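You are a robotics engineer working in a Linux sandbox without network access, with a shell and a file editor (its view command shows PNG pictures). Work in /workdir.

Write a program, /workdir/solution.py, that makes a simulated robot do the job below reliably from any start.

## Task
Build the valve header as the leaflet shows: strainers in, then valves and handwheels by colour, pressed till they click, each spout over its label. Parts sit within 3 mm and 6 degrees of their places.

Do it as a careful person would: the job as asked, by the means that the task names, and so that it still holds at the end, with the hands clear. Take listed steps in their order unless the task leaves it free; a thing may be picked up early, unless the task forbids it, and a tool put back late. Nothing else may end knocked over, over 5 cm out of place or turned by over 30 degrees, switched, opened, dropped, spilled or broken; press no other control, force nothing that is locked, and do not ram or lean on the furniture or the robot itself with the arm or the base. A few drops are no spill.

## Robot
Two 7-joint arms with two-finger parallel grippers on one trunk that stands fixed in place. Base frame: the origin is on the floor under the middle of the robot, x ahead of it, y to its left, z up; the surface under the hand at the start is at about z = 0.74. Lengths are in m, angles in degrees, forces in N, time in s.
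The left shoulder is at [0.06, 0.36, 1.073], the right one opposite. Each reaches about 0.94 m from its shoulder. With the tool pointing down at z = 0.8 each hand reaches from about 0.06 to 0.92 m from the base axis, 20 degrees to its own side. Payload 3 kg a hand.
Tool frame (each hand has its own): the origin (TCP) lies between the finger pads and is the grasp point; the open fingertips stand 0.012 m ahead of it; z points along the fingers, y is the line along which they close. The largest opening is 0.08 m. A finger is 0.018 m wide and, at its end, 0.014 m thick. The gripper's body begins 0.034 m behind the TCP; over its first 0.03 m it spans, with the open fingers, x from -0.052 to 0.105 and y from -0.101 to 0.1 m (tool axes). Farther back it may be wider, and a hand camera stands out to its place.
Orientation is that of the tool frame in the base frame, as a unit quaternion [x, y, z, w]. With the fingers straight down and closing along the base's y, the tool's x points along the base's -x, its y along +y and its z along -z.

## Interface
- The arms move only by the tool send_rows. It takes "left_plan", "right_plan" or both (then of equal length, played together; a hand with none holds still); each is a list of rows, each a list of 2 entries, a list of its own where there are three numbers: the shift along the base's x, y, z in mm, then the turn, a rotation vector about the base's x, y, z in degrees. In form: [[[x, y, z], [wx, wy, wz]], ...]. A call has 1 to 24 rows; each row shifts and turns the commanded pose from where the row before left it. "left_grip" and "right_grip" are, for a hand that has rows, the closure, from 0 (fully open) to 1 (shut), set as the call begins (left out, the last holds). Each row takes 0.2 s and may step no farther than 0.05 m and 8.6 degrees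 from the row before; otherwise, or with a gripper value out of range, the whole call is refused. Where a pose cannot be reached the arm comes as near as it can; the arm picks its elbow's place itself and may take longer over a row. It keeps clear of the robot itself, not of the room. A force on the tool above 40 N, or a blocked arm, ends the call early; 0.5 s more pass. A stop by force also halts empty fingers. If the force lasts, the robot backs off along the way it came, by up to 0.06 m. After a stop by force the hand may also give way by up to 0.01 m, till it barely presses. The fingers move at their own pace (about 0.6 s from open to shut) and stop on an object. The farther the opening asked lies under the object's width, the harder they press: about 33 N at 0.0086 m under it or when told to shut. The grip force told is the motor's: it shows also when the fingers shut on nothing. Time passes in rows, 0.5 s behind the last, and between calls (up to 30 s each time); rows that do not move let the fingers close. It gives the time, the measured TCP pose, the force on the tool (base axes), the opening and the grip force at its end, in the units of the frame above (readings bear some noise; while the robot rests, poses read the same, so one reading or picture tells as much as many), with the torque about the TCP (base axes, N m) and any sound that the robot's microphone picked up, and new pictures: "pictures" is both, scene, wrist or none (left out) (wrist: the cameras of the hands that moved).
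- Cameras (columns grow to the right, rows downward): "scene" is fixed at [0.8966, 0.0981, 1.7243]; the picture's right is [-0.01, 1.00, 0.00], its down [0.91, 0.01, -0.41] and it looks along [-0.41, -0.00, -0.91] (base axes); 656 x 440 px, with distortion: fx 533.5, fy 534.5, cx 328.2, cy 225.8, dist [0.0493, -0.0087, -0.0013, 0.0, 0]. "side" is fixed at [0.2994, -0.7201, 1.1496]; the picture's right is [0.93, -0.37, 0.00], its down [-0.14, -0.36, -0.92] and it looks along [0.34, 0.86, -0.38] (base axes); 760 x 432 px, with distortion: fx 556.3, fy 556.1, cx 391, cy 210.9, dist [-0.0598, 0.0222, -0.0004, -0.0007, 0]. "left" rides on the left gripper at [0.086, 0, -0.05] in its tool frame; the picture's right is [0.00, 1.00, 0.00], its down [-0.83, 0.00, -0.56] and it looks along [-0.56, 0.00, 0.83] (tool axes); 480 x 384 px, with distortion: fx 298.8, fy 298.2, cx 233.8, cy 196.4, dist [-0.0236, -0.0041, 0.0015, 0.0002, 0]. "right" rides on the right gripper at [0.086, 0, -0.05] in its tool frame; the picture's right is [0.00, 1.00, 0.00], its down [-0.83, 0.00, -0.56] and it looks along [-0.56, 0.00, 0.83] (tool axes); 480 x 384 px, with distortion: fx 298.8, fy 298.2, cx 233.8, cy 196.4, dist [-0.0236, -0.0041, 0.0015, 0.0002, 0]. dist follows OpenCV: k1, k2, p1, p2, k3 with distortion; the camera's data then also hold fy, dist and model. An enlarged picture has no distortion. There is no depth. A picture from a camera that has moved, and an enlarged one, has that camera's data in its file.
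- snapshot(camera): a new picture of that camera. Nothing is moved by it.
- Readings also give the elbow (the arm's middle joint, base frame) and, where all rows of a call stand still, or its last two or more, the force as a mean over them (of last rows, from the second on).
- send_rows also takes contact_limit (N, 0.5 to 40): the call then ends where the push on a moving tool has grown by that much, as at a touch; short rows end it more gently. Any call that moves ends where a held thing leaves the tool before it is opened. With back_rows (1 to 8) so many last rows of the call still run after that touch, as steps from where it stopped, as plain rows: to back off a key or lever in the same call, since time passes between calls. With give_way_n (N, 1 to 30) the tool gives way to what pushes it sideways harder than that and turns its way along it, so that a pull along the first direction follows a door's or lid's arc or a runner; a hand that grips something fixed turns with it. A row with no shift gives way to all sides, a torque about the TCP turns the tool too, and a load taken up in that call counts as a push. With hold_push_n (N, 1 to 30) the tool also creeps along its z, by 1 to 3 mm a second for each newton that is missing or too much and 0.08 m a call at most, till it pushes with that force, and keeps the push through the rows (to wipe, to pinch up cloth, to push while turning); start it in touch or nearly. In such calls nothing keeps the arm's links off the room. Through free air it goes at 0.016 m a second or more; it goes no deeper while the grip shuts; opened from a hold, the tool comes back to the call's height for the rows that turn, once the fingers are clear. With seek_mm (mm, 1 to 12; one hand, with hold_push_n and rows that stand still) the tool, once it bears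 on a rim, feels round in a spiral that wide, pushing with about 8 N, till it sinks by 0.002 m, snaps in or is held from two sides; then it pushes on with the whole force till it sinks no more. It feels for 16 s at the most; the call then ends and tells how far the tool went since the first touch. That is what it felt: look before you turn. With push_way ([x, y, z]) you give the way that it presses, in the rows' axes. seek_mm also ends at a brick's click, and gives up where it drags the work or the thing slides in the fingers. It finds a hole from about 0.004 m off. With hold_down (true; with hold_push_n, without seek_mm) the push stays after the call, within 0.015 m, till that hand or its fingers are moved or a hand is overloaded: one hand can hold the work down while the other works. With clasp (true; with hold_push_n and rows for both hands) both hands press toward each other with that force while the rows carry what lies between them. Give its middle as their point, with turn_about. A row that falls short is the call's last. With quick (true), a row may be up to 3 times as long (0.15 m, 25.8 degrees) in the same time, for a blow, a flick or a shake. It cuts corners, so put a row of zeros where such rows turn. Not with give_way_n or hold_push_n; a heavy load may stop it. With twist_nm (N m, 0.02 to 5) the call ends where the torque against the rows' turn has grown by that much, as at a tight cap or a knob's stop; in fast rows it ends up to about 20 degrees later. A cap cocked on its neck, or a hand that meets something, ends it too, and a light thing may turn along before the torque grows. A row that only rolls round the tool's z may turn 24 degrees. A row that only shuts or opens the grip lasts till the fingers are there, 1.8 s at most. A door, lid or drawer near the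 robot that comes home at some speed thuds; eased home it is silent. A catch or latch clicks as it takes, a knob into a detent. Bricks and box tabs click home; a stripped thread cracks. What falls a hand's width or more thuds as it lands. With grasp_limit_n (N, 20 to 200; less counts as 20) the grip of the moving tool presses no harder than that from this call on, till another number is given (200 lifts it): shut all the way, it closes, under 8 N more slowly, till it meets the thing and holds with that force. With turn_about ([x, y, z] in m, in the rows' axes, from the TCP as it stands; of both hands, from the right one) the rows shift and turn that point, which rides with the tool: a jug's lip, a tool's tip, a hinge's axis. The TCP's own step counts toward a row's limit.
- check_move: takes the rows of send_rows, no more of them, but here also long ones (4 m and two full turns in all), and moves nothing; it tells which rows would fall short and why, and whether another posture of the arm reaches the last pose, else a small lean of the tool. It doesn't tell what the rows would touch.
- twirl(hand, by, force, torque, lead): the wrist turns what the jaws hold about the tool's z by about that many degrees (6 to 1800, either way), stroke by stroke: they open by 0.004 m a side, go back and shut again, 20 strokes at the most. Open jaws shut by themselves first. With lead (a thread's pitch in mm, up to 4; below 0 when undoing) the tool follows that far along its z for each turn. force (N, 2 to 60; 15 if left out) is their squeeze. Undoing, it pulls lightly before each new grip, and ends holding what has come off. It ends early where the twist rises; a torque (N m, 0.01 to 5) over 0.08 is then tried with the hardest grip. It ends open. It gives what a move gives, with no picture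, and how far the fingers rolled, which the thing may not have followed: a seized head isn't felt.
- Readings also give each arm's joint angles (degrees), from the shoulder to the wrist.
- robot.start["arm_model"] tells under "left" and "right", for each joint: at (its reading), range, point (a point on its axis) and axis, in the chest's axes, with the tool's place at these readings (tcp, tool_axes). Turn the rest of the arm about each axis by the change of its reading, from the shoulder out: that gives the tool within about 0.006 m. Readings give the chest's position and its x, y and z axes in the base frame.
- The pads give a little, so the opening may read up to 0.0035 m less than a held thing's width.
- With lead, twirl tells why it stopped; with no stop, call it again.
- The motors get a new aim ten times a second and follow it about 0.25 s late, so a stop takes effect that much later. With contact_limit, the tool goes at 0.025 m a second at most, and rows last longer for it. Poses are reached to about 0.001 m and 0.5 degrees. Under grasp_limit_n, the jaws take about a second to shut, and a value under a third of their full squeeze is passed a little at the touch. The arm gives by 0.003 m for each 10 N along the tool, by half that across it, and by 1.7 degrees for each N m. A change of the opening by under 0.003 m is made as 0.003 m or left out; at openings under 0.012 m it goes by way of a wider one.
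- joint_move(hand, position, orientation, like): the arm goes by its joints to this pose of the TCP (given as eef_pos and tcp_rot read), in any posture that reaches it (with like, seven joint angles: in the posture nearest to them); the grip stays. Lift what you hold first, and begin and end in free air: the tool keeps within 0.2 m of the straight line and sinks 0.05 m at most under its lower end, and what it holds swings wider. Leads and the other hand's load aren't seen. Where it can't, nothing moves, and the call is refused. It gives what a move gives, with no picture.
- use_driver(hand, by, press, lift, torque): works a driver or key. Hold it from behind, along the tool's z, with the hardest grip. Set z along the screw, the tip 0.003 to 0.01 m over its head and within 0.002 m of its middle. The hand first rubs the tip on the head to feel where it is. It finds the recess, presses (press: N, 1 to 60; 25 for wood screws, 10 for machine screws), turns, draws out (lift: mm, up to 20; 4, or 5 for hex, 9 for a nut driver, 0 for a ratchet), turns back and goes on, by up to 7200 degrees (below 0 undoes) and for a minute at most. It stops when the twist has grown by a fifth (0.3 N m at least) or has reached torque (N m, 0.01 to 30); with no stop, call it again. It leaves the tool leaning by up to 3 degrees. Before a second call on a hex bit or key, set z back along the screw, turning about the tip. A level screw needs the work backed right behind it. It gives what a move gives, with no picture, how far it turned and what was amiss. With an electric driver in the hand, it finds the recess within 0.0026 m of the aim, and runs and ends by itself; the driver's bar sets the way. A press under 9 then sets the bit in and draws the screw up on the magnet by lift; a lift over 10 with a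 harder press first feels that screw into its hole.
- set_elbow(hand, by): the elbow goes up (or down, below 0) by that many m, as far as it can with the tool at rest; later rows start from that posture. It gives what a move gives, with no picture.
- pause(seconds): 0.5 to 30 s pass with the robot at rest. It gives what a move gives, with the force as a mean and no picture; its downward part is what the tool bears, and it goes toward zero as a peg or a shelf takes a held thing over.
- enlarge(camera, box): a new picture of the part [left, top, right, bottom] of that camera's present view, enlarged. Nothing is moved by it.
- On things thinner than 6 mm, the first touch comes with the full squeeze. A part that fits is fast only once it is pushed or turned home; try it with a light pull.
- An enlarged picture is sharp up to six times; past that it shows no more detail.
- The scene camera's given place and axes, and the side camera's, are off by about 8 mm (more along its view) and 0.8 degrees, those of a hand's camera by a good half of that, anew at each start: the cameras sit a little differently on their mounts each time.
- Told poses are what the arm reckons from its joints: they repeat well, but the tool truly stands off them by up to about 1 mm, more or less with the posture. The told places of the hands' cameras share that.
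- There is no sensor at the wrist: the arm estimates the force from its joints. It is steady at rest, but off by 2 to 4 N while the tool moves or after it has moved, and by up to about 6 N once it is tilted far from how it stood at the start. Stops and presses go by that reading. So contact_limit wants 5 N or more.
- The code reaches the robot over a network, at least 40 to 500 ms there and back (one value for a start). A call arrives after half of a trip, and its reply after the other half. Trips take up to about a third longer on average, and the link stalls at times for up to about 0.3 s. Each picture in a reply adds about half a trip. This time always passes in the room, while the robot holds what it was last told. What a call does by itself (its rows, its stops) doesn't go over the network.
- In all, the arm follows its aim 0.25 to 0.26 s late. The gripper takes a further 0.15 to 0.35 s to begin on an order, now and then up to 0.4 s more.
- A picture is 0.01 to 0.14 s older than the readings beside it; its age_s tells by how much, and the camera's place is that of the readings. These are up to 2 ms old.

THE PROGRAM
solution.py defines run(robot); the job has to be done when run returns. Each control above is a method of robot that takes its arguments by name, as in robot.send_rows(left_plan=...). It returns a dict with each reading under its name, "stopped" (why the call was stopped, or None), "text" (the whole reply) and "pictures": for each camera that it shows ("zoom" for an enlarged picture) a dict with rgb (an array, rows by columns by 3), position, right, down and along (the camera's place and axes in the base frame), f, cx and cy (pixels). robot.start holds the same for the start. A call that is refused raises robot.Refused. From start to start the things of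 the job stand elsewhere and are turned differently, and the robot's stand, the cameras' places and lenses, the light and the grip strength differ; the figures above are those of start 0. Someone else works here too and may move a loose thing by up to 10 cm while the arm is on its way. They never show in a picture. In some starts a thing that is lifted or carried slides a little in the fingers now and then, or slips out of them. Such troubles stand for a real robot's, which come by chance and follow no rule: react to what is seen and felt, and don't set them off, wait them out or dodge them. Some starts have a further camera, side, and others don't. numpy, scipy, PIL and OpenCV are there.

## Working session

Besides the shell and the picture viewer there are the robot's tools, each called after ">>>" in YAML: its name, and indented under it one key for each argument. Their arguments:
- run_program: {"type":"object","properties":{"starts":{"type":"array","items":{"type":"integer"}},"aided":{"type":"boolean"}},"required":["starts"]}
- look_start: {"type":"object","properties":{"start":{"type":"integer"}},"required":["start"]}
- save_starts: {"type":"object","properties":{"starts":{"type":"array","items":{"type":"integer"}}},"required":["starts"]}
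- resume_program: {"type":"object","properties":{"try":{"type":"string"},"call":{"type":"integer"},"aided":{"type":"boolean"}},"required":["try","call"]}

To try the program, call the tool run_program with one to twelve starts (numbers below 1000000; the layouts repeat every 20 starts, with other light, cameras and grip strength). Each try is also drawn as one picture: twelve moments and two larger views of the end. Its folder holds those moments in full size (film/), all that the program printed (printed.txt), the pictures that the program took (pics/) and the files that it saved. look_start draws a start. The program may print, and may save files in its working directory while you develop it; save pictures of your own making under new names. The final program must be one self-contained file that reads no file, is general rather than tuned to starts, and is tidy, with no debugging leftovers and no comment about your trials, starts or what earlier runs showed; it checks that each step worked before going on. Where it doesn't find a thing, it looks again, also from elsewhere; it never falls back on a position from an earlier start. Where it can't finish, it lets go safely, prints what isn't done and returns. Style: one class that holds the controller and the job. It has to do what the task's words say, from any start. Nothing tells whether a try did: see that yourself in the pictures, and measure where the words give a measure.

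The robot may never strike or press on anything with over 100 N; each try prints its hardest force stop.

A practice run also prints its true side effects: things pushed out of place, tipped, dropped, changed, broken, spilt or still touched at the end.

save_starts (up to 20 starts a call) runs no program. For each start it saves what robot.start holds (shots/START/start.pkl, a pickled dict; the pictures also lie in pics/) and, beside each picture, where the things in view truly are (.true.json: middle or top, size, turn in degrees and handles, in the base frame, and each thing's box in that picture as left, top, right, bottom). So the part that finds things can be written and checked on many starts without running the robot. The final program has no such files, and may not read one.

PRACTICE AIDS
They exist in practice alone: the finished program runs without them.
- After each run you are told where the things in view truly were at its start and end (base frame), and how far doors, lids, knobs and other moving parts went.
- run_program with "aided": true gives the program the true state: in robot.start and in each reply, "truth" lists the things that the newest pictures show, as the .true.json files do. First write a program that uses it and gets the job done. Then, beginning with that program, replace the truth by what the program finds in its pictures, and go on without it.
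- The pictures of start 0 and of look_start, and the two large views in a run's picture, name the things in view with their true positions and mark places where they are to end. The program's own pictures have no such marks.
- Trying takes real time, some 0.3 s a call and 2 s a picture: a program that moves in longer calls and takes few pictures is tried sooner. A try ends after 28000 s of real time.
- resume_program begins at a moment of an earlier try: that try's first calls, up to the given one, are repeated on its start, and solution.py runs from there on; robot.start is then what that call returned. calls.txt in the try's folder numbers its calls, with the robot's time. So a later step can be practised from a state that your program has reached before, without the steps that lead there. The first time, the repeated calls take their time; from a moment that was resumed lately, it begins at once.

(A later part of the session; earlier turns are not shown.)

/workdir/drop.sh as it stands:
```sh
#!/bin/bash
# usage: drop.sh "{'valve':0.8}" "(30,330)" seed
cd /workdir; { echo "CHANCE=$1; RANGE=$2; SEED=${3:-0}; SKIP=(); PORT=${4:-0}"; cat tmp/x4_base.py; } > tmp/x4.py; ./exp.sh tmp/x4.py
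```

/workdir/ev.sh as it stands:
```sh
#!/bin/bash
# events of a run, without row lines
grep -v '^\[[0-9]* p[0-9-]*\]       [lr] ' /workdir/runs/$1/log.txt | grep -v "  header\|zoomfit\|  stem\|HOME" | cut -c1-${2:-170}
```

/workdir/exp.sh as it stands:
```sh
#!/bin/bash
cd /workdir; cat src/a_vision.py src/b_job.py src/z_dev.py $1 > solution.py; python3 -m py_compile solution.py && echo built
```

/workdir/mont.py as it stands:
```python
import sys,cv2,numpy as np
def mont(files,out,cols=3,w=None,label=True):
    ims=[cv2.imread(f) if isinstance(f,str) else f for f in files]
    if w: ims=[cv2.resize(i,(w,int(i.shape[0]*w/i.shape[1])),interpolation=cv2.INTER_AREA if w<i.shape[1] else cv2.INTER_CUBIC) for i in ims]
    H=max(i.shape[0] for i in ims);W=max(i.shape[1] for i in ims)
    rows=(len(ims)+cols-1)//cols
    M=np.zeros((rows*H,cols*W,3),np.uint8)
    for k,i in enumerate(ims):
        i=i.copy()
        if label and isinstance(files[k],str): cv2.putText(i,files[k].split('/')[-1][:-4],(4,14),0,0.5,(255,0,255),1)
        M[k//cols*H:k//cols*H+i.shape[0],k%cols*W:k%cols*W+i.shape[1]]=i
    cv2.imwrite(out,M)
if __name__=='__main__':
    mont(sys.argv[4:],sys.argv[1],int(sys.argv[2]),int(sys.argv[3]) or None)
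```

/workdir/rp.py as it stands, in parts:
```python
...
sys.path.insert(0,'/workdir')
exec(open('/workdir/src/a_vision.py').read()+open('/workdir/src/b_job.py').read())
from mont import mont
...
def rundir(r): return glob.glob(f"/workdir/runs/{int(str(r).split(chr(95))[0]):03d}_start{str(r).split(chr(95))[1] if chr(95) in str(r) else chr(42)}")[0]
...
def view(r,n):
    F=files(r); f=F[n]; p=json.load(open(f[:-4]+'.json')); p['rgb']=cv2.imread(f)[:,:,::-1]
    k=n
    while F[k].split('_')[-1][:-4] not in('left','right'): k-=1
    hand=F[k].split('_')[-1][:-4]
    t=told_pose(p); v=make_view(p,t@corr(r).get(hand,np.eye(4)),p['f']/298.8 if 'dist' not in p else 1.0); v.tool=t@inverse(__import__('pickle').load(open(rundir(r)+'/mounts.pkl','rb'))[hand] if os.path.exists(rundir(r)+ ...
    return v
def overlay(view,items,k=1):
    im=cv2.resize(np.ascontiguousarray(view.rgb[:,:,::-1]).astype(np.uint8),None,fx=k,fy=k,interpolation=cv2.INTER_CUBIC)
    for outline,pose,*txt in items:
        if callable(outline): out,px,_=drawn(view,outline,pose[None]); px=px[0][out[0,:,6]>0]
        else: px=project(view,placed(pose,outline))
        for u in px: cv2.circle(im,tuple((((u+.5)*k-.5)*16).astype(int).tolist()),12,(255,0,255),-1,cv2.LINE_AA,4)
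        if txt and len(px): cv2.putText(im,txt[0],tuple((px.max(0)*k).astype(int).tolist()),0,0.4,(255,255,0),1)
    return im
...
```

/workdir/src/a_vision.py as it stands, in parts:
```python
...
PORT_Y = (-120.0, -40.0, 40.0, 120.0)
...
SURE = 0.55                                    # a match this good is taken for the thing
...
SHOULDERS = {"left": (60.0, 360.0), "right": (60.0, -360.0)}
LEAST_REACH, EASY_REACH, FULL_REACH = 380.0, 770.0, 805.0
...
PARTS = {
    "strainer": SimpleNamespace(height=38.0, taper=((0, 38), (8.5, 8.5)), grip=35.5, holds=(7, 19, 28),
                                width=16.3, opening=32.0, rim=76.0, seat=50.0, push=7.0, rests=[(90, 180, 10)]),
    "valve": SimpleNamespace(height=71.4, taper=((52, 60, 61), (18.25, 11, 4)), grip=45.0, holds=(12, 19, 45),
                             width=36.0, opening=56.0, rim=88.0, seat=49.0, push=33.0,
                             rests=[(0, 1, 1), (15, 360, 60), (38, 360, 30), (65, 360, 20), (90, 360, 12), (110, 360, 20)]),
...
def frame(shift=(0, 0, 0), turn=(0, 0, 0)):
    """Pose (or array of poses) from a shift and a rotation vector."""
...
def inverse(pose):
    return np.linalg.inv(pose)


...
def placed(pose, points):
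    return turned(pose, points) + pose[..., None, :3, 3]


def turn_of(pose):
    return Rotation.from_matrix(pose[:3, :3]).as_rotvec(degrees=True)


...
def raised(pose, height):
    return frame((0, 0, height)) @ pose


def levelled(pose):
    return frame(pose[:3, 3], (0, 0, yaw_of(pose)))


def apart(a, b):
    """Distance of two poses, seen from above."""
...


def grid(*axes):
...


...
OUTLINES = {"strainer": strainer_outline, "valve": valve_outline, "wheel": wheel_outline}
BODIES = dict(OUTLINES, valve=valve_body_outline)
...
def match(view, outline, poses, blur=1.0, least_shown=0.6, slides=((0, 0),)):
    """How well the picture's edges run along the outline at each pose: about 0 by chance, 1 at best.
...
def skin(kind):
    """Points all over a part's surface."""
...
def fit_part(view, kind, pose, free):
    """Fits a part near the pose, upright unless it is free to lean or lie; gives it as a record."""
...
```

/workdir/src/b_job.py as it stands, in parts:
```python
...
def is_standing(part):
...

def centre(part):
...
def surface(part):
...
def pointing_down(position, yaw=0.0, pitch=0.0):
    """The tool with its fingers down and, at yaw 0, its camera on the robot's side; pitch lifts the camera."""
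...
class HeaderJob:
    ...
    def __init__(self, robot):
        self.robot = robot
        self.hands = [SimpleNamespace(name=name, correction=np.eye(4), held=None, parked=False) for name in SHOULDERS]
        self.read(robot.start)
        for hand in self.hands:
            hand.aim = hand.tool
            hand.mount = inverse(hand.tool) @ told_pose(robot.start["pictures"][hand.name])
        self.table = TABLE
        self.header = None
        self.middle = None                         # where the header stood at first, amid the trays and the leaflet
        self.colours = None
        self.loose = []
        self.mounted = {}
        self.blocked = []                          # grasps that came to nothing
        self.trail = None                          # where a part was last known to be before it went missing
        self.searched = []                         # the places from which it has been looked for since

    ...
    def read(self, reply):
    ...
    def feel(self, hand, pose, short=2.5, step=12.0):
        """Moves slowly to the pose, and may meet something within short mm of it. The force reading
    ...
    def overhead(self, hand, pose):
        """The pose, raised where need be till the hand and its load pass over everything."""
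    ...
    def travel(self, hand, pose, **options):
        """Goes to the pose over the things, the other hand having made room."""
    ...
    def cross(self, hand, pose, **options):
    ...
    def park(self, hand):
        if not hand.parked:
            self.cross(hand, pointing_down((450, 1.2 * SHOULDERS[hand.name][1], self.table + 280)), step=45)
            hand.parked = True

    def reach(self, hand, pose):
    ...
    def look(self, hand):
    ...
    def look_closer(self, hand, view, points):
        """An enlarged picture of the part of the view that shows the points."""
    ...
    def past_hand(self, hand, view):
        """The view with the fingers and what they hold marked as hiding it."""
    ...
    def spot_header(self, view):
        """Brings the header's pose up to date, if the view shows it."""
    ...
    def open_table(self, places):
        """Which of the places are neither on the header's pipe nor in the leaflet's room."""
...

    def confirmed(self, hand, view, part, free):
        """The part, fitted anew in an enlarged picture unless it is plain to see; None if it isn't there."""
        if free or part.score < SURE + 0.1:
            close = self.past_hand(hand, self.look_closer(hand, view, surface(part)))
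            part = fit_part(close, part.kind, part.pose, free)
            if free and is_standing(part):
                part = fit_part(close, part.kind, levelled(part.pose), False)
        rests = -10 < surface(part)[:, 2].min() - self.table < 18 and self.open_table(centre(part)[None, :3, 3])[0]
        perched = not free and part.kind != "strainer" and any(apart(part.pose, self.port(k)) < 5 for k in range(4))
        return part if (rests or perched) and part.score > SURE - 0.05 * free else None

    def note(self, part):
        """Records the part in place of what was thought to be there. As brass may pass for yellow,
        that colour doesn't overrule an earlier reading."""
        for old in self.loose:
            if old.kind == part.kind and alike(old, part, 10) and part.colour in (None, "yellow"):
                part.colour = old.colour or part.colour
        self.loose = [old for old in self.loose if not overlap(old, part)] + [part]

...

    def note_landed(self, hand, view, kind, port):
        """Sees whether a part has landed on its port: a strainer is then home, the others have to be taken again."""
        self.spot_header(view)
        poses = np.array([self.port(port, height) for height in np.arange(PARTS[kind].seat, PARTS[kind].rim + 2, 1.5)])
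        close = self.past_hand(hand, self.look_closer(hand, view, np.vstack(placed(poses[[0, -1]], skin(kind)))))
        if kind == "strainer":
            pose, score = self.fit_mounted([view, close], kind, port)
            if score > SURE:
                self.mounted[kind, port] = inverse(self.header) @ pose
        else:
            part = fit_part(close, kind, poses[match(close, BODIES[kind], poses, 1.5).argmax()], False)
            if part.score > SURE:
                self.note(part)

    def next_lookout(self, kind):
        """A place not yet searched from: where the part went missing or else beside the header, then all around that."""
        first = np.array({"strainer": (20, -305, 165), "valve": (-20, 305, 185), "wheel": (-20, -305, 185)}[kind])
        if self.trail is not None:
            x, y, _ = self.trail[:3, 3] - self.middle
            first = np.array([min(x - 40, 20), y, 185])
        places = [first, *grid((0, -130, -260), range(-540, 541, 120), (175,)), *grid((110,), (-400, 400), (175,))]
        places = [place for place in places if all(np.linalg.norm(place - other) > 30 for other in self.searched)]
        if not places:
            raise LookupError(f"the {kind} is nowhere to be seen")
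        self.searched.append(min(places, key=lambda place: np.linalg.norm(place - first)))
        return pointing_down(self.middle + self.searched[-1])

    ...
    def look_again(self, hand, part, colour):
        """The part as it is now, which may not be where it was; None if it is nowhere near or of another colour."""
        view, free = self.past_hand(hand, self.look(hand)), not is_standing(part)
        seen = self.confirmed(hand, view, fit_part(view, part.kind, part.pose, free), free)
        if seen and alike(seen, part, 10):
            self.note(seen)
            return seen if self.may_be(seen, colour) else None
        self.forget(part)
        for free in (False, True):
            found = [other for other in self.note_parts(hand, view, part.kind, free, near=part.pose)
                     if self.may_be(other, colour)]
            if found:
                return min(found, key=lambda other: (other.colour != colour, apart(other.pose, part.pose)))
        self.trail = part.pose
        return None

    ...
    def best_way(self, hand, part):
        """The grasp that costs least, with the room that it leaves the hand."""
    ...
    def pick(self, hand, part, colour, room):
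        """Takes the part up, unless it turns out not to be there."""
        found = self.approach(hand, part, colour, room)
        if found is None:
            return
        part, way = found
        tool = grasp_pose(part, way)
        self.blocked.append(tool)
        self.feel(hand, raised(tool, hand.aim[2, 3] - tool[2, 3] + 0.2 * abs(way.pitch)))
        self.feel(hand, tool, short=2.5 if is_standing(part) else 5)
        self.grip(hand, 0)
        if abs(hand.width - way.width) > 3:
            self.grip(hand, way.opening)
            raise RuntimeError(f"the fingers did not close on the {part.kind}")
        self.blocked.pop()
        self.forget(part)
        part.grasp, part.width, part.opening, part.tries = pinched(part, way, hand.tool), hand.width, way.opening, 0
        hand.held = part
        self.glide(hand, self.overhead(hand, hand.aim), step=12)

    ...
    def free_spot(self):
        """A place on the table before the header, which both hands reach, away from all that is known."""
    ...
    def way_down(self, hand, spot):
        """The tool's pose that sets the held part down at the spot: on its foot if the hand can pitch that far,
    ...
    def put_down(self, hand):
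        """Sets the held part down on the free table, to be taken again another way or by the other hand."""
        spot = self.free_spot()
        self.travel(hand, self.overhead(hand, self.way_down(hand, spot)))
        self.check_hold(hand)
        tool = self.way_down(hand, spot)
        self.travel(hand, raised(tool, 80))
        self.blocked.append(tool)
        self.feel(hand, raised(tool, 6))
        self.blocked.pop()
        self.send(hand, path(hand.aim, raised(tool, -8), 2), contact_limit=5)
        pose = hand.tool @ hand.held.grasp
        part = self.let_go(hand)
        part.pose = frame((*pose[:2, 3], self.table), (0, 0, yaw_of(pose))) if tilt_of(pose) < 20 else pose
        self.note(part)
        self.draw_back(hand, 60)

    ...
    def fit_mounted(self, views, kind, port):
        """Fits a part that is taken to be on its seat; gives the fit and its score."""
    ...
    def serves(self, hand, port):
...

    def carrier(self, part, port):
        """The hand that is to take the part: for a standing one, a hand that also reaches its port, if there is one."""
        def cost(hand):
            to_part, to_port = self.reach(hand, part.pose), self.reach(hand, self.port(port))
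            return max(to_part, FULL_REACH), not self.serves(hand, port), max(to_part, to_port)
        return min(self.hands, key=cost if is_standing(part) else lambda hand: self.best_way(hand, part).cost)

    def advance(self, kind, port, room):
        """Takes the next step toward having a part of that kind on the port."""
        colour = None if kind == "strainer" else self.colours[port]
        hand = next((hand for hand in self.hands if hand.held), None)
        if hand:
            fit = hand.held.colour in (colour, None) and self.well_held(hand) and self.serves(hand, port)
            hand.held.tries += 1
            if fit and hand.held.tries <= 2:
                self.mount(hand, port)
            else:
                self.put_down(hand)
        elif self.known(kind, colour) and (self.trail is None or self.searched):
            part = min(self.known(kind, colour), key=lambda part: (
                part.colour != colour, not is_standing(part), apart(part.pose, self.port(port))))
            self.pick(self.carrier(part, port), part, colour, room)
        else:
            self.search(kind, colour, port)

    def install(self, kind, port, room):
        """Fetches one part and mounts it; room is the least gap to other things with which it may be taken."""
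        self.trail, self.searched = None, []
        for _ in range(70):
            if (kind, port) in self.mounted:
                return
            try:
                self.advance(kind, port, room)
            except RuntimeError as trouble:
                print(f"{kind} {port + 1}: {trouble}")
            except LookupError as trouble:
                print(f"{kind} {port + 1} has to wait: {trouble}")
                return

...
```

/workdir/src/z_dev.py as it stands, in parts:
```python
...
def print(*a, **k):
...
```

```bash
cd /workdir; ./ev.sh 024_start0 190 | awk '/install valve 3/{f=1} f' | head -60
```

```text
[368 p104] install valve 3 0
[368 p104] pick left valve red 0.79 669.6 334.6 744.9 r 0.0 0.0 -0.3 red 0
[368 p104]   WAY left cost 1.2 room 7.6 yaw 0.0 pitch 0.0 hold 45.0 end False
[370 p105]   confirm 0 valve red 0.77 668.7 336.1 780.4 tilt 0 head -7 -> same ERR -0.0 -0.1 -0.3 yaw -6 tilt 0 red pu
[370 p105]   AGAIN valve red 0.77 668.7 336.1 780.4 tilt 0 head -7
[370 p105]   WAY left cost 1.4 room 7.6 yaw -6.0 pitch 0.0 hold 45.0 end False
[373 p106]   confirm 0 valve red 0.79 668.7 336.0 780.3 tilt 0 head -6 -> same ERR -0.0 -0.2 -0.4 yaw -6 tilt 0 red pu
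[373 p106]   AGAIN valve red 0.79 668.7 336.0 780.3 tilt 0 head -6
[377 p106] mount left 3
[380 p108]   HELD valve 0.84 was -0.4 0.0 -44.9 r -0.0 0.1 -0.5 now -0.5 0.1 -44.5 r -0.0 0.2 -0.6
[383 p110]   HELD valve 0.82 was -0.5 0.1 -44.5 r -0.0 0.2 -0.6 now -0.6 0.1 -44.4 r 0.0 0.2 -0.6
[387 p110] DROP valve red 635.5 197.2 872.3 r -0.3 -0.3 -2.3
[389 p111]    LIES red push-fit valve 628 197 835 tilt 4 yaw -94.0
[391 p111] PRINT valve 4: the valve slipped out of the left hand
[391 p111] search valve red 3
[393 p112] note_landed left  valve 3
[395 p114]   confirm 0 valve None 0.47 653.6 196.7 776.7 tilt 0 head 77 -> None 
[396 p115]   confirm 0 valve None 0.44 694.8 190.7 775.4 tilt 0 head -76 -> None 
[397 p116]   confirm 1 valve None 0.56 643.5 196.2 791.3 tilt 19 head -178 -> None 
[398 p117]   confirm 1 valve None 0.48 568.9 40.5 769.1 tilt 116 head -173 -> None 
[399 p118]   confirm 1 valve yellow 0.46 560.7 28.7 757.5 tilt 88 head -93 -> None 
[400 p119]   confirm 1 valve yellow 0.45 560.6 37.9 759.4 tilt 107 head -89 -> None 
[401 p120]   confirm 1 valve None 0.44 694.5 190.8 770.7 tilt 98 head -5 -> None 
[401 p120] search valve red 3
[403 p121] note_landed left  valve 3
[405 p123]   confirm 0 valve red 0.40 663.3 209.7 781.3 tilt 0 head -30 -> None 
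[406 p124]   confirm 0 valve None 0.39 568.2 181.3 776.7 tilt 0 head 88 -> None 
[407 p125]   confirm 0 valve None 0.36 561.3 15.3 774.4 tilt 0 head -97 -> None 
[408 p126]   confirm 1 valve None 0.49 569.5 53.9 759.9 tilt 97 head -179 -> None 
[409 p127]   confirm 1 valve None 0.45 562.9 46.2 760.0 tilt 77 head 89 -> None 
[410 p128]   confirm 1 valve None 0.44 643.7 227.7 789.3 tilt 38 head -119 -> None 
[411 p129]   confirm 1 valve None 0.43 700.8 -51.0 761.6 tilt 112 head -69 -> None 
[412 p130]   confirm 1 valve red 0.41 650.4 204.6 778.0 tilt 14 head -123 -> None 
[412 p130] search valve red 3
[414 p131] note_landed left  valve 3
[416 p133]   confirm 0 valve red 0.44 666.8 183.8 775.5 tilt 0 head 107 -> None 
[417 p134]   confirm 0 valve None 0.39 567.7 232.4 780.2 tilt 0 head 74 -> None 
[418 p135]   confirm 0 valve None 0.37 568.6 216.5 773.0 tilt 0 head -90 -> None 
[419 p136]   confirm 1 valve None 0.50 655.5 167.6 763.2 tilt 117 head -21 -> None 
[420 p137]   confirm 1 valve None 0.49 650.2 112.5 782.9 tilt 65 head 22 -> None 
[421 p138]   confirm 1 valve None 0.47 642.0 178.4 784.8 tilt 31 head 123 -> None 
[422 p139]   confirm 1 valve yellow 0.45 670.3 165.2 766.5 tilt 105 head -18 -> None 
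[423 p140]   confirm 1 valve red 0.44 667.0 183.9 774.9 tilt 3 head 110 -> None 
[423 p140] search valve red 3
[425 p141] note_landed left  valve 3
[427 p143]   confirm 0 valve red 0.42 701.5 210.9 787.9 tilt 0 head -157 -> None 
[428 p144]   confirm 0 valve None 0.40 692.4 208.9 774.5 tilt 0 head -171 -> None 
[429 p145]   confirm 1 valve None 0.46 739.0 218.5 776.5 tilt 77 head 12 -> None 
[430 p146]   confirm 1 valve green 0.44 534.9 36.8 789.8 tilt 40 head 127 -> None 
[431 p147]   confirm 1 valve yellow 0.43 550.2 40.7 762.9 tilt 126 head -55 -> None 
[432 p148]   confirm 1 valve None 0.41 662.8 203.9 779.0 tilt 41 head -156 -> None 
[433 p149]   confirm 1 valve None 0.41 730.5 216.6 780.0 tilt 17 head -169 -> None 
[433 p149] search valve red 3
[435 p150] note_landed left  valve 3
[437 p152]   confirm 1 valve None 0.46 550.1 57.1 762.1 tilt 107 head -80 -> None 
[438 p153]   confirm 1 valve None 0.45 645.8 69.0 790.4 tilt 28 head -17 -> None 
[439 p154]   confirm 1 valve None 0.45 552.6 78.7 761.7 tilt 112 head -80 -> None 
[440 p155]   confirm 1 valve None 0.44 636.0 76.5 790.1 tilt 44 head -2 -> None 
[441 p156]   confirm 1 valve None 0.42 545.6 79.9 778.7 tilt 37 head 147 -> None 
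[441 p156] search valve red 3
```

```bash
cd /workdir && ./ev.sh 024_start6 190 | awk '/install valve 1/{f=1} f' | head -50
```

```text
[374 p129] install valve 1 0
[374 p129] pick left valve yellow 0.66 670.2 485.7 743.8 r -0.0 0.0 -0.0 yellow 0
[374 p129]   WAY left cost 1.2 room 6.4 yaw 0.0 pitch 0.0 hold 45.0 end False
[377 p130]   confirm 0 valve None 0.78 669.5 485.3 780.8 tilt 0 head 0 -> same ERR -0.3 0.3 0.1 yaw 0 tilt 0 yellow
[377 p130]   AGAIN valve yellow 0.78 669.5 485.3 780.8 tilt 0 head 0
[377 p130]   WAY left cost 1.3 room 7.6 yaw 0.0 pitch 0.0 hold 45.0 end False
[380 p131]   confirm 0 valve None 0.79 669.6 485.3 780.8 tilt 0 head 0 -> same ERR -0.2 0.3 0.1 yaw 0 tilt 0 yellow
[380 p131]   AGAIN valve yellow 0.79 669.6 485.3 780.8 tilt 0 head 0
[384 p131] mount left 1
[386 p131] PRINT valve 2: the valve slipped out of the left hand
[386 p131] search valve yellow 1
[388 p132]   confirm 0 valve red 0.66 670.6 386.3 779.3 tilt 0 head -0 -> same ERR 0.8 0.3 -1.4 yaw 0 tilt 0 red pu
[389 p133]   confirm 0 valve None 0.47 577.2 480.7 775.2 tilt 0 head 84 -> None 
[390 p134]   confirm 0 valve None 0.46 659.5 141.6 775.5 tilt 0 head -19 -> None 
[391 p135]   confirm 0 valve None 0.38 663.5 240.0 774.1 tilt 0 head -39 -> None 
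[392 p136]   confirm 0 valve None 0.36 834.9 402.0 786.3 tilt 0 head 143 -> None 
[393 p137]   confirm 1 valve blue 0.59 570.1 465.1 785.4 tilt 32 head -117 -> None 
[394 p138]   confirm 1 valve blue 0.54 580.5 487.9 778.3 tilt 1 head 81 -> valve blue 0.53 579.5 485.4 781.5 tilt 0 head 84 ERR -0.3 -0.6 0.8 yaw 0 tilt 0 blue p
[395 p139]   confirm 1 valve None 0.42 664.0 372.0 765.0 tilt 89 head 88 -> None 
[396 p140]   confirm 1 valve None 0.38 645.7 368.1 790.8 tilt 39 head 171 -> None 
[397 p141]   confirm 1 valve None 0.38 672.9 374.8 768.9 tilt 78 head 93 -> None 
[398 p142]   confirm 1 valve None 0.34 648.0 375.8 780.3 tilt 32 head -155 -> None 
[398 p142] search valve yellow 1
[400 p143]   confirm 0 valve blue 0.70 580.8 487.0 779.8 tilt 0 head -1 -> same ERR 1.0 1.0 -0.9 yaw 0 tilt 0 blue p
[400 p143]   confirm 0 valve red 0.67 671.2 386.4 779.9 tilt 0 head -0 -> same ERR 1.4 0.4 -0.8 yaw 0 tilt 0 red pu
[401 p144]   confirm 1 valve yellow 0.60 477.5 302.1 758.8 tilt 91 head -71 -> valve yellow 0.72 477.3 302.1 759.4 tilt 91 head -71 ERR -1.1 0.6 4.2 yaw 110 tilt 90 yellow
[402 p145]   confirm 1 valve None 0.39 557.0 151.7 784.1 tilt 60 head 150 -> None 
[403 p146]   confirm 1 valve None 0.38 712.7 385.2 775.5 tilt 67 head -171 -> None 
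[404 p147]   confirm 1 valve None 0.37 673.8 370.6 768.5 tilt 96 head 30 -> None 
[405 p148]   confirm 1 valve None 0.37 560.4 129.5 758.4 tilt 90 head -92 -> None 
[406 p149]   confirm 1 valve None 0.36 751.8 403.6 762.8 tilt 112 head 38 -> None 
[406 p149]   WAY left cost 6.7 room 6.0 yaw -72.0 pitch 0 hold 19 end False
[406 p149]   WAY right cost 4.0 room 3.6 yaw 108.0 pitch -28 hold 19 end False
[406 p149] pick right valve yellow 0.72 465.7 335.9 760.0 r 90.4 13.5 16.3 yellow 0
[406 p149]   WAY right cost 4.0 room 3.6 yaw 108.0 pitch -28 hold 19 end False
[409 p149] PRINT valve 2: the right hand did not get where it was sent: out of reach
[409 p149]   WAY left cost 6.7 room 6.0 yaw -72.0 pitch 0 hold 19 end False
[409 p149]   WAY right cost 4.0 room 3.6 yaw 108.0 pitch -28 hold 19 end False
[409 p149] pick right valve yellow 0.72 465.7 335.9 760.0 r 90.4 13.5 16.3 yellow 0
[409 p149]   WAY right cost 4.0 room 3.6 yaw 108.0 pitch -28 hold 19 end False
[410 p149] PRINT valve 2: the right hand did not get where it was sent: out of reach
[410 p149]   WAY left cost 6.7 room 6.0 yaw -72.0 pitch 0 hold 19 end False
[410 p149]   WAY right cost 4.0 room 3.6 yaw 108.0 pitch -28 hold 19 end False
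[410 p149] pick right valve yellow 0.72 465.7 335.9 760.0 r 90.4 13.5 16.3 yellow 0
[410 p149]   WAY right cost 4.0 room 3.6 yaw 108.0 pitch -28 hold 19 end False
[411 p149] PRINT valve 2: the right hand did not get where it was sent: out of reach
[411 p149]   WAY left cost 6.7 room 6.0 yaw -72.0 pitch 0 hold 19 end False
[411 p149]   WAY right cost 4.0 room 3.6 yaw 108.0 pitch -28 hold 19 end False
[411 p149] pick right valve yellow 0.72 465.7 335.9 760.0 r 90.4 13.5 16.3 yellow 0
[411 p149]   WAY right cost 4.0 room 3.6 yaw 108.0 pitch -28 hold 19 end False
```

```bash
cd /workdir && grep -n "^\[38[3-7] \|^\[40[6-9] \|^\[41[01] " runs/024_start6/log.txt | cut -c1-200 | head -40; grep -n "^4\(0[6-9]\|10\)" runs/024_start6/calls.txt | cut -c1-300; python3 rp.py 24_0 "[111,112,113,121,122,132]" 3 400
```

```text
515:[383 p131]       l 1 669.7 485.3 790.0 yaw 0.1 pitch 0.1 F -0.9 -2.5 0.3 w 35.9  
516:[384 p131]       l 20 669.4 485.5 926.4 yaw 0.1 pitch 0.1 F -0.3 -0.5 -1.9 w 35.9  
517:[384 p131] mount left 1
518:[385 p131]       l 24 653.0 315.3 926.6 yaw -0.7 pitch -0.1 F 0.4 -4.0 1.7 w 0.0  stopped in row 12 (left hand): the held thing left the tool;
519:[386 p131]       l 1 653.2 315.3 926.8 yaw -0.6 pitch -0.1 F 1.4 -0.5 1.0 w 56.4  
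520:[386 p131] PRINT valve 2: the valve slipped out of the left hand
521:[386 p131] search valve yellow 1
522:[387 p131]       l 5 613.0 315.3 926.0 yaw -0.2 pitch -0.2 F 1.2 -2.0 0.0 w 56.4  
558:[406 p149]     zoomfit valve yellow 0.14 752.3 403.4 762.7 tilt 112 head 37
559:[406 p149]   confirm 1 valve None 0.36 751.8 403.6 762.8 tilt 112 head 38 -> None 
560:[406 p149]   WAY left cost 6.7 room 6.0 yaw -72.0 pitch 0 hold 19 end False
561:[406 p149]   WAY right cost 4.0 room 3.6 yaw 108.0 pitch -28 hold 19 end False
562:[406 p149] pick right valve yellow 0.72 465.7 335.9 760.0 r 90.4 13.5 16.3 yellow 0
563:[406 p149]   WAY right cost 4.0 room 3.6 yaw 108.0 pitch -28 hold 19 end False
564:[407 p149]       l 8 449.4 432.1 1020.7 yaw -0.3 pitch -0.0 F -1.6 -1.1 1.2 w 56.4  
565:[408 p149]       r 24 464.3 54.2 939.7 yaw 69.9 pitch 0.3 F -0.5 -1.3 1.0 w 55.9  
566:[409 p149]       r 21 469.4 246.3 907.3 yaw 97.3 pitch 0.2 F 1.0 0.2 1.2 w 55.9  
567:[409 p149] PRINT valve 2: the right hand did not get where it was sent: out of reach
568:[409 p149]   WAY left cost 6.7 room 6.0 yaw -72.0 pitch 0 hold 19 end False
569:[409 p149]   WAY right cost 4.0 room 3.6 yaw 108.0 pitch -28 hold 19 end False
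570:[409 p149] pick right valve yellow 0.72 465.7 335.9 760.0 r 90.4 13.5 16.3 yellow 0
571:[409 p149]   WAY right cost 4.0 room 3.6 yaw 108.0 pitch -28 hold 19 end False
572:[410 p149]       r 10 469.5 246.0 907.6 yaw 97.3 pitch 0.2 F 0.8 0.1 1.5 w 55.9  
573:[410 p149] PRINT valve 2: the right hand did not get where it was sent: out of reach
574:[410 p149]   WAY left cost 6.7 room 6.0 yaw -72.0 pitch 0 hold 19 end False
575:[410 p149]   WAY right cost 4.0 room 3.6 yaw 108.0 pitch -28 hold 19 end False
576:[410 p149] pick right valve yellow 0.72 465.7 335.9 760.0 r 90.4 13.5 16.3 yellow 0
577:[410 p149]   WAY right cost 4.0 room 3.6 yaw 108.0 pitch -28 hold 19 end False
578:[411 p149]       r 10 469.5 246.0 907.6 yaw 97.3 pitch 0.2 F 1.1 0.3 1.6 w 55.9  
579:[411 p149] PRINT valve 2: the right hand did not get where it was sent: out of reach
580:[411 p149]   WAY left cost 6.7 room 6.0 yaw -72.0 pitch 0 hold 19 end False
581:[411 p149]   WAY right cost 4.0 room 3.6 yaw 108.0 pitch -28 hold 19 end False
582:[411 p149] pick right valve yellow 0.72 465.7 335.9 760.0 r 90.4 13.5 16.3 yellow 0
583:[411 p149]   WAY right cost 4.0 room 3.6 yaw 108.0 pitch -28 hold 19 end False
406:406 609.6 s enlarge
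407:407 611.9 s send_rows
408:408 617.3 s send_rows
409:409 619.8 s send_rows
410:410 620.6 s send_rows
```

View /workdir/tmp/a.jpg

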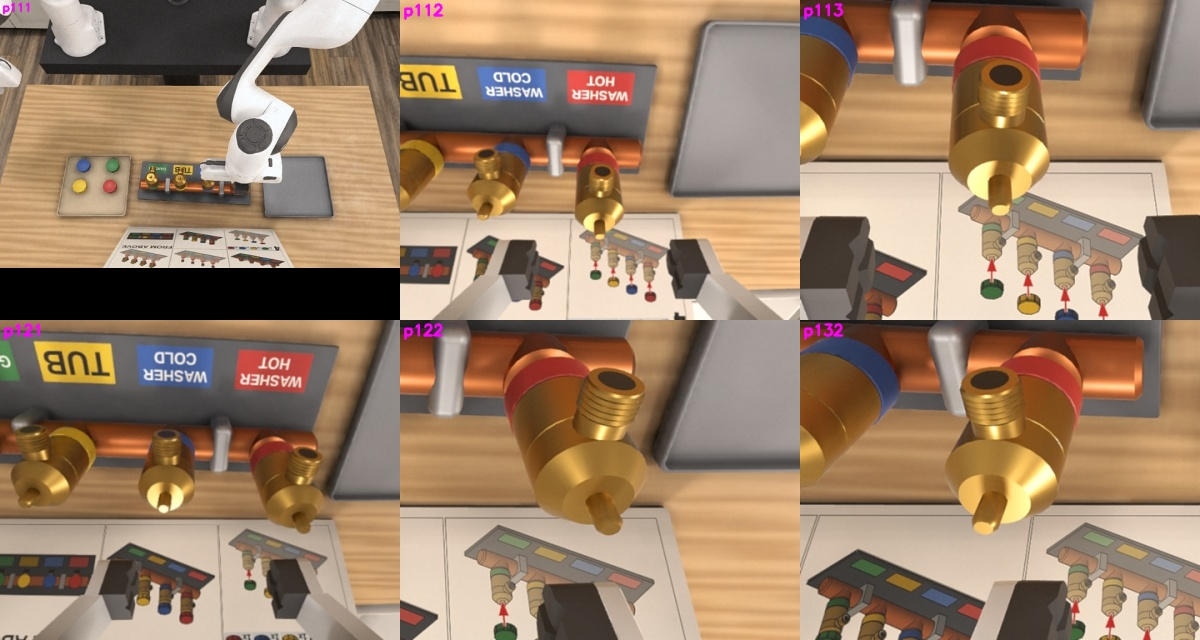

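```bash
cd /workdir && grep -A3 "note_landed" runs/024_start0/log.txt | cut -c1-160 | head -24; cat > tmp/t9.py <<'E'
from rp import *
hd=None
for l in open(rundir('24_0')+'/log.txt'):
    if 'p112]' in l and 'header True' in l: print(l); x=list(map(float,re.findall(r'-?\d+\.\d',l.split('True')[1])[:6])); hd=frame(x[:3],x[3:])
port=lambda n,h: hd@frame((0,PORT_Y[n],h))
ims=[]
for n in (113,122,132):
    c=view('24_0',n)
    poses=np.array([port(3,h) for h in np.arange(49,90,1.5)])
    s=match(c,BODIES['valve'],poses,1.5); print(s)
    for free in (False,True):
        p=fit_part(c,'valve',poses[s.argmax()],free); print(free,p.score,p.colour,(inverse(port(3,0))@p.pose)[:3,3],turn_of(inverse(port(3,0))@p.pose))
        ims.append(overlay(c,[(OUTLINES['valve'],p.pose)]))
mont(ims,'tmp/a.jpg',3,400)
E
PYTHONPATH=$PYTHONPATH:. python3 tmp/t9.py
```

```text
[393 p112] note_landed left  valve 3
[393 p112]   header True 627.4 77.3 740.0 r 0.0 -0.0 -2.7 ERR -0.6 0.4 0.0 yaw -3 tilt 0 copper
[394 p113]     zoomfit valve red 0.53 633.8 196.8 835.6 tilt 0 head -130
[395 p114]     zoomfit valve None 0.23 654.6 196.8 775.1 tilt 0 head 84
--
[403 p121] note_landed left  valve 3
[403 p121]   header True 627.4 77.2 739.8 r 0.1 -0.0 -2.7 ERR -0.6 0.2 -0.2 yaw -3 tilt 0 copper
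[404 p122]     zoomfit valve red 0.31 631.1 195.3 839.3 tilt 0 head -12
[405 p123]     zoomfit valve red 0.29 662.7 209.5 782.9 tilt 0 head -177
--
[414 p131] note_landed left  valve 3
[414 p131]   header True 627.3 77.2 739.9 r -0.0 0.0 -2.8 ERR -0.6 0.3 -0.1 yaw -3 tilt 0 copper
[415 p132]     zoomfit valve red 0.31 632.2 197.6 837.3 tilt 0 head 100
[416 p133]     zoomfit valve red 0.32 665.6 184.2 778.0 tilt 0 head 167
--
[425 p141] note_landed left  valve 3
[425 p141]   header True 627.3 77.1 740.2 r 0.0 -0.0 -2.8 ERR -0.7 0.2 0.2 yaw -3 tilt 0 copper
[426 p142]     zoomfit valve red 0.49 632.2 196.3 836.2 tilt 0 head 147
[427 p143]     zoomfit valve red 0.32 697.6 209.0 789.7 tilt 0 head -155
--
[435 p150] note_landed left  valve 3
[435 p150]   header True 627.4 76.8 739.5 r 0.0 -0.0 -2.8 ERR -0.6 -0.1 -0.5 yaw -3 tilt 0 copper
[436 p151]     zoomfit valve red 0.42 632.8 197.3 835.3 tilt 0 head -27
[437 p152]     zoomfit valve None 0.32 551.4 55.3 760.9 tilt 106 head -78
[393 p112]   header True 627.4 77.3 740.0 r 0.0 -0.0 -2.7 ERR -0.6 0.4 0.0 yaw -3 tilt 0 copper

[0.36 0.39 0.36 0.35 0.34 0.38 0.43 0.45 0.46 0.46 0.37 0.24 0.18 0.09 0.06 0.04 0.1  0.16 0.13 0.11 0.12 0.15 0.12 0.09 0.14 0.12 0.11 0.14]
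False 0.5326538688364723 red [ 1.05 -0.26 61.04] [  -0.03   -0.02 -123.2 ]
True 0.8140938373571289 red [-0.12 -0.44 58.36] [-0.53  4.41 -0.99]
[0.2  0.19 0.19 0.14 0.15 0.17 0.21 0.22 0.23 0.18 0.11 0.1  0.08 0.06 0.05 0.08 0.12 0.12 0.14 0.15 0.11 0.07 0.06 0.05 0.08 0.05 0.05 0.02]
False 0.308529367404 red [-1.83 -1.96 63.57] [-0.    0.01 -9.32]
True 0.36102686455099137 red [-1.75 -1.79 62.87] [  -1.71    0.63 -115.01]
[0.23 0.21 0.2  0.18 0.18 0.19 0.22 0.23 0.26 0.17 0.09 0.07 0.04 0.03 0.02 0.02 0.06 0.05 0.03 0.02 0.02 0.06 0.04 0.06 0.08 0.12 0.11 0.11]
False 0.320721884529958 red [-1.38  0.63 62.22] [ -0.     0.01 106.03]
True 0.4521403152218516 red [-1.21  0.28 61.17] [  1.84   2.12 102.2 ]
```

```bash
cd /workdir && python3 - <<'E'
b=open('src/b_job.py').read()
def rep(old,new):
    global b
    assert b.count(old)==1,(b.count(old),old)
    b=b.replace(old,new)
old=b[b.index('    def note_landed'):b.index('    def next_lookout')]
new='''    def note_landed(self, hand, view, kind, port):
        """Sees whether a part has landed on its port: a strainer is then home, the others have to be taken again."""
        self.spot_header(view)
        shape, leans = PARTS[kind], np.arange(-5, 5.1, 2.5)
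        x, y, z = grid(leans, leans, np.arange(shape.seat - shape.rim, 2, 1.5)).T
        poses = self.port(port, shape.rim) @ frame(turn=np.c_[x, y, 0 * z]) @ frame(np.outer(z, (0, 0, 1)))
        close = self.past_hand(hand, self.look_closer(hand, view, np.vstack(placed(poses[[0, -1]], skin(kind)))))
        if kind == "strainer":
            pose, score = self.fit_mounted([view, close], kind, port)
            if score > SURE:
                self.mounted[kind, port] = inverse(self.header) @ pose
        else:
            part = fit_part(close, kind, poses[match(close, BODIES[kind], poses, 1.5).argmax()], True)
            if part.score > SURE and self.perched(part):
                self.note(part)

'''
rep(old,new)
old=b[b.index('    def confirmed'):b.index('    def note(self')]
new='''    def perched(self, part):
        """Whether it is a valve or a wheel that stands loose over a port."""
        return (part.kind != "strainer" and is_standing(part) and part.pose[2, 3] > self.table + PARTS[part.kind].seat - 3
                and any(apart(part.pose, self.port(port)) < 5 for port in range(4)))

    def confirmed(self, hand, view, part, free):
        """The part, fitted anew in an enlarged picture unless it is plain to see; None if it isn't there."""
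        if free or part.score < SURE + 0.1:
            close = self.past_hand(hand, self.look_closer(hand, view, surface(part)))
            part = fit_part(close, part.kind, part.pose, free)
            if free and is_standing(part) and not self.perched(part):
                part = fit_part(close, part.kind, levelled(part.pose), False)
        rests = -10 < surface(part)[:, 2].min() - self.table < 18 and self.open_table(centre(part)[None, :3, 3])[0]
        return part if (rests or self.perched(part)) and part.score > SURE - 0.05 * free else None

'''
rep(old,new)
rep('''self.past_hand(hand, self.look(hand)), not is_standing(part)
''','''self.past_hand(hand, self.look(hand)), not is_standing(part) or self.perched(part)
''')
rep('''            self.cross(hand, pointing_down((450, 1.2 * SHOULDERS[hand.name][1], self.table + 280)), step=45)''',
'''            self.cross(hand, pointing_down((430, 1.55 * SHOULDERS[hand.name][1], self.table + 280)), step=45)''')
rep('''            hand.aim = hand.tool
            raise RuntimeError(f"the {hand.name} hand did not get''','''            hand.aim = hand.tool
            hand.misses += 1
            raise RuntimeError(f"the {hand.name} hand did not get''')
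rep('''        self.hands = [SimpleNamespace(name=name, correction=np.eye(4), held=None, parked=False) for name in SHOULDERS]''',
'''        self.hands = [SimpleNamespace(name=name, correction=np.eye(4), held=None, parked=False, misses=0)
                      for name in SHOULDERS]''')
old=b[b.index('    def carrier'):b.index('    def advance')]
new='''    def carrier(self, part, port):
        """The hand that is to take the part: for a standing one, a hand that also reaches its port, if there is one.
        A hand that has twice not got where it was sent gives way to the other."""
        def cost(hand):
            if not is_standing(part):
                return hand.misses // 2, self.best_way(hand, part).cost
            to_part, to_port = self.reach(hand, part.pose), self.reach(hand, self.port(port))
            return hand.misses // 2, max(to_part, FULL_REACH), not self.serves(hand, port), max(to_part, to_port)
        return min(self.hands, key=cost)

'''
rep(old,new)
rep('''        self.trail, self.searched = None, []
        for _ in range(70):''','''        self.trail, self.searched = None, []
        for hand in self.hands:
            hand.misses = 0
        for _ in range(70):''')
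rep('''        spot = self.free_spot()
        self.travel(hand, self.overhead(hand, self.way_down(hand, spot)))''','''        spot = self.free_spot()
        self.blocked.append(spot)
        self.travel(hand, self.overhead(hand, self.way_down(hand, spot)))''')
rep('''        self.blocked.append(tool)
        self.feel(hand, raised(tool, 6))''','''        self.feel(hand, raised(tool, 6))''')
rep('''# grasps that came to nothing''','''# grasps and places to set down at that came to nothing''')
open('src/b_job.py','w').write(b)
E
./drop.sh "{'valve':0.8}" "(40,330)" 1 0.25
```

```text
built
```

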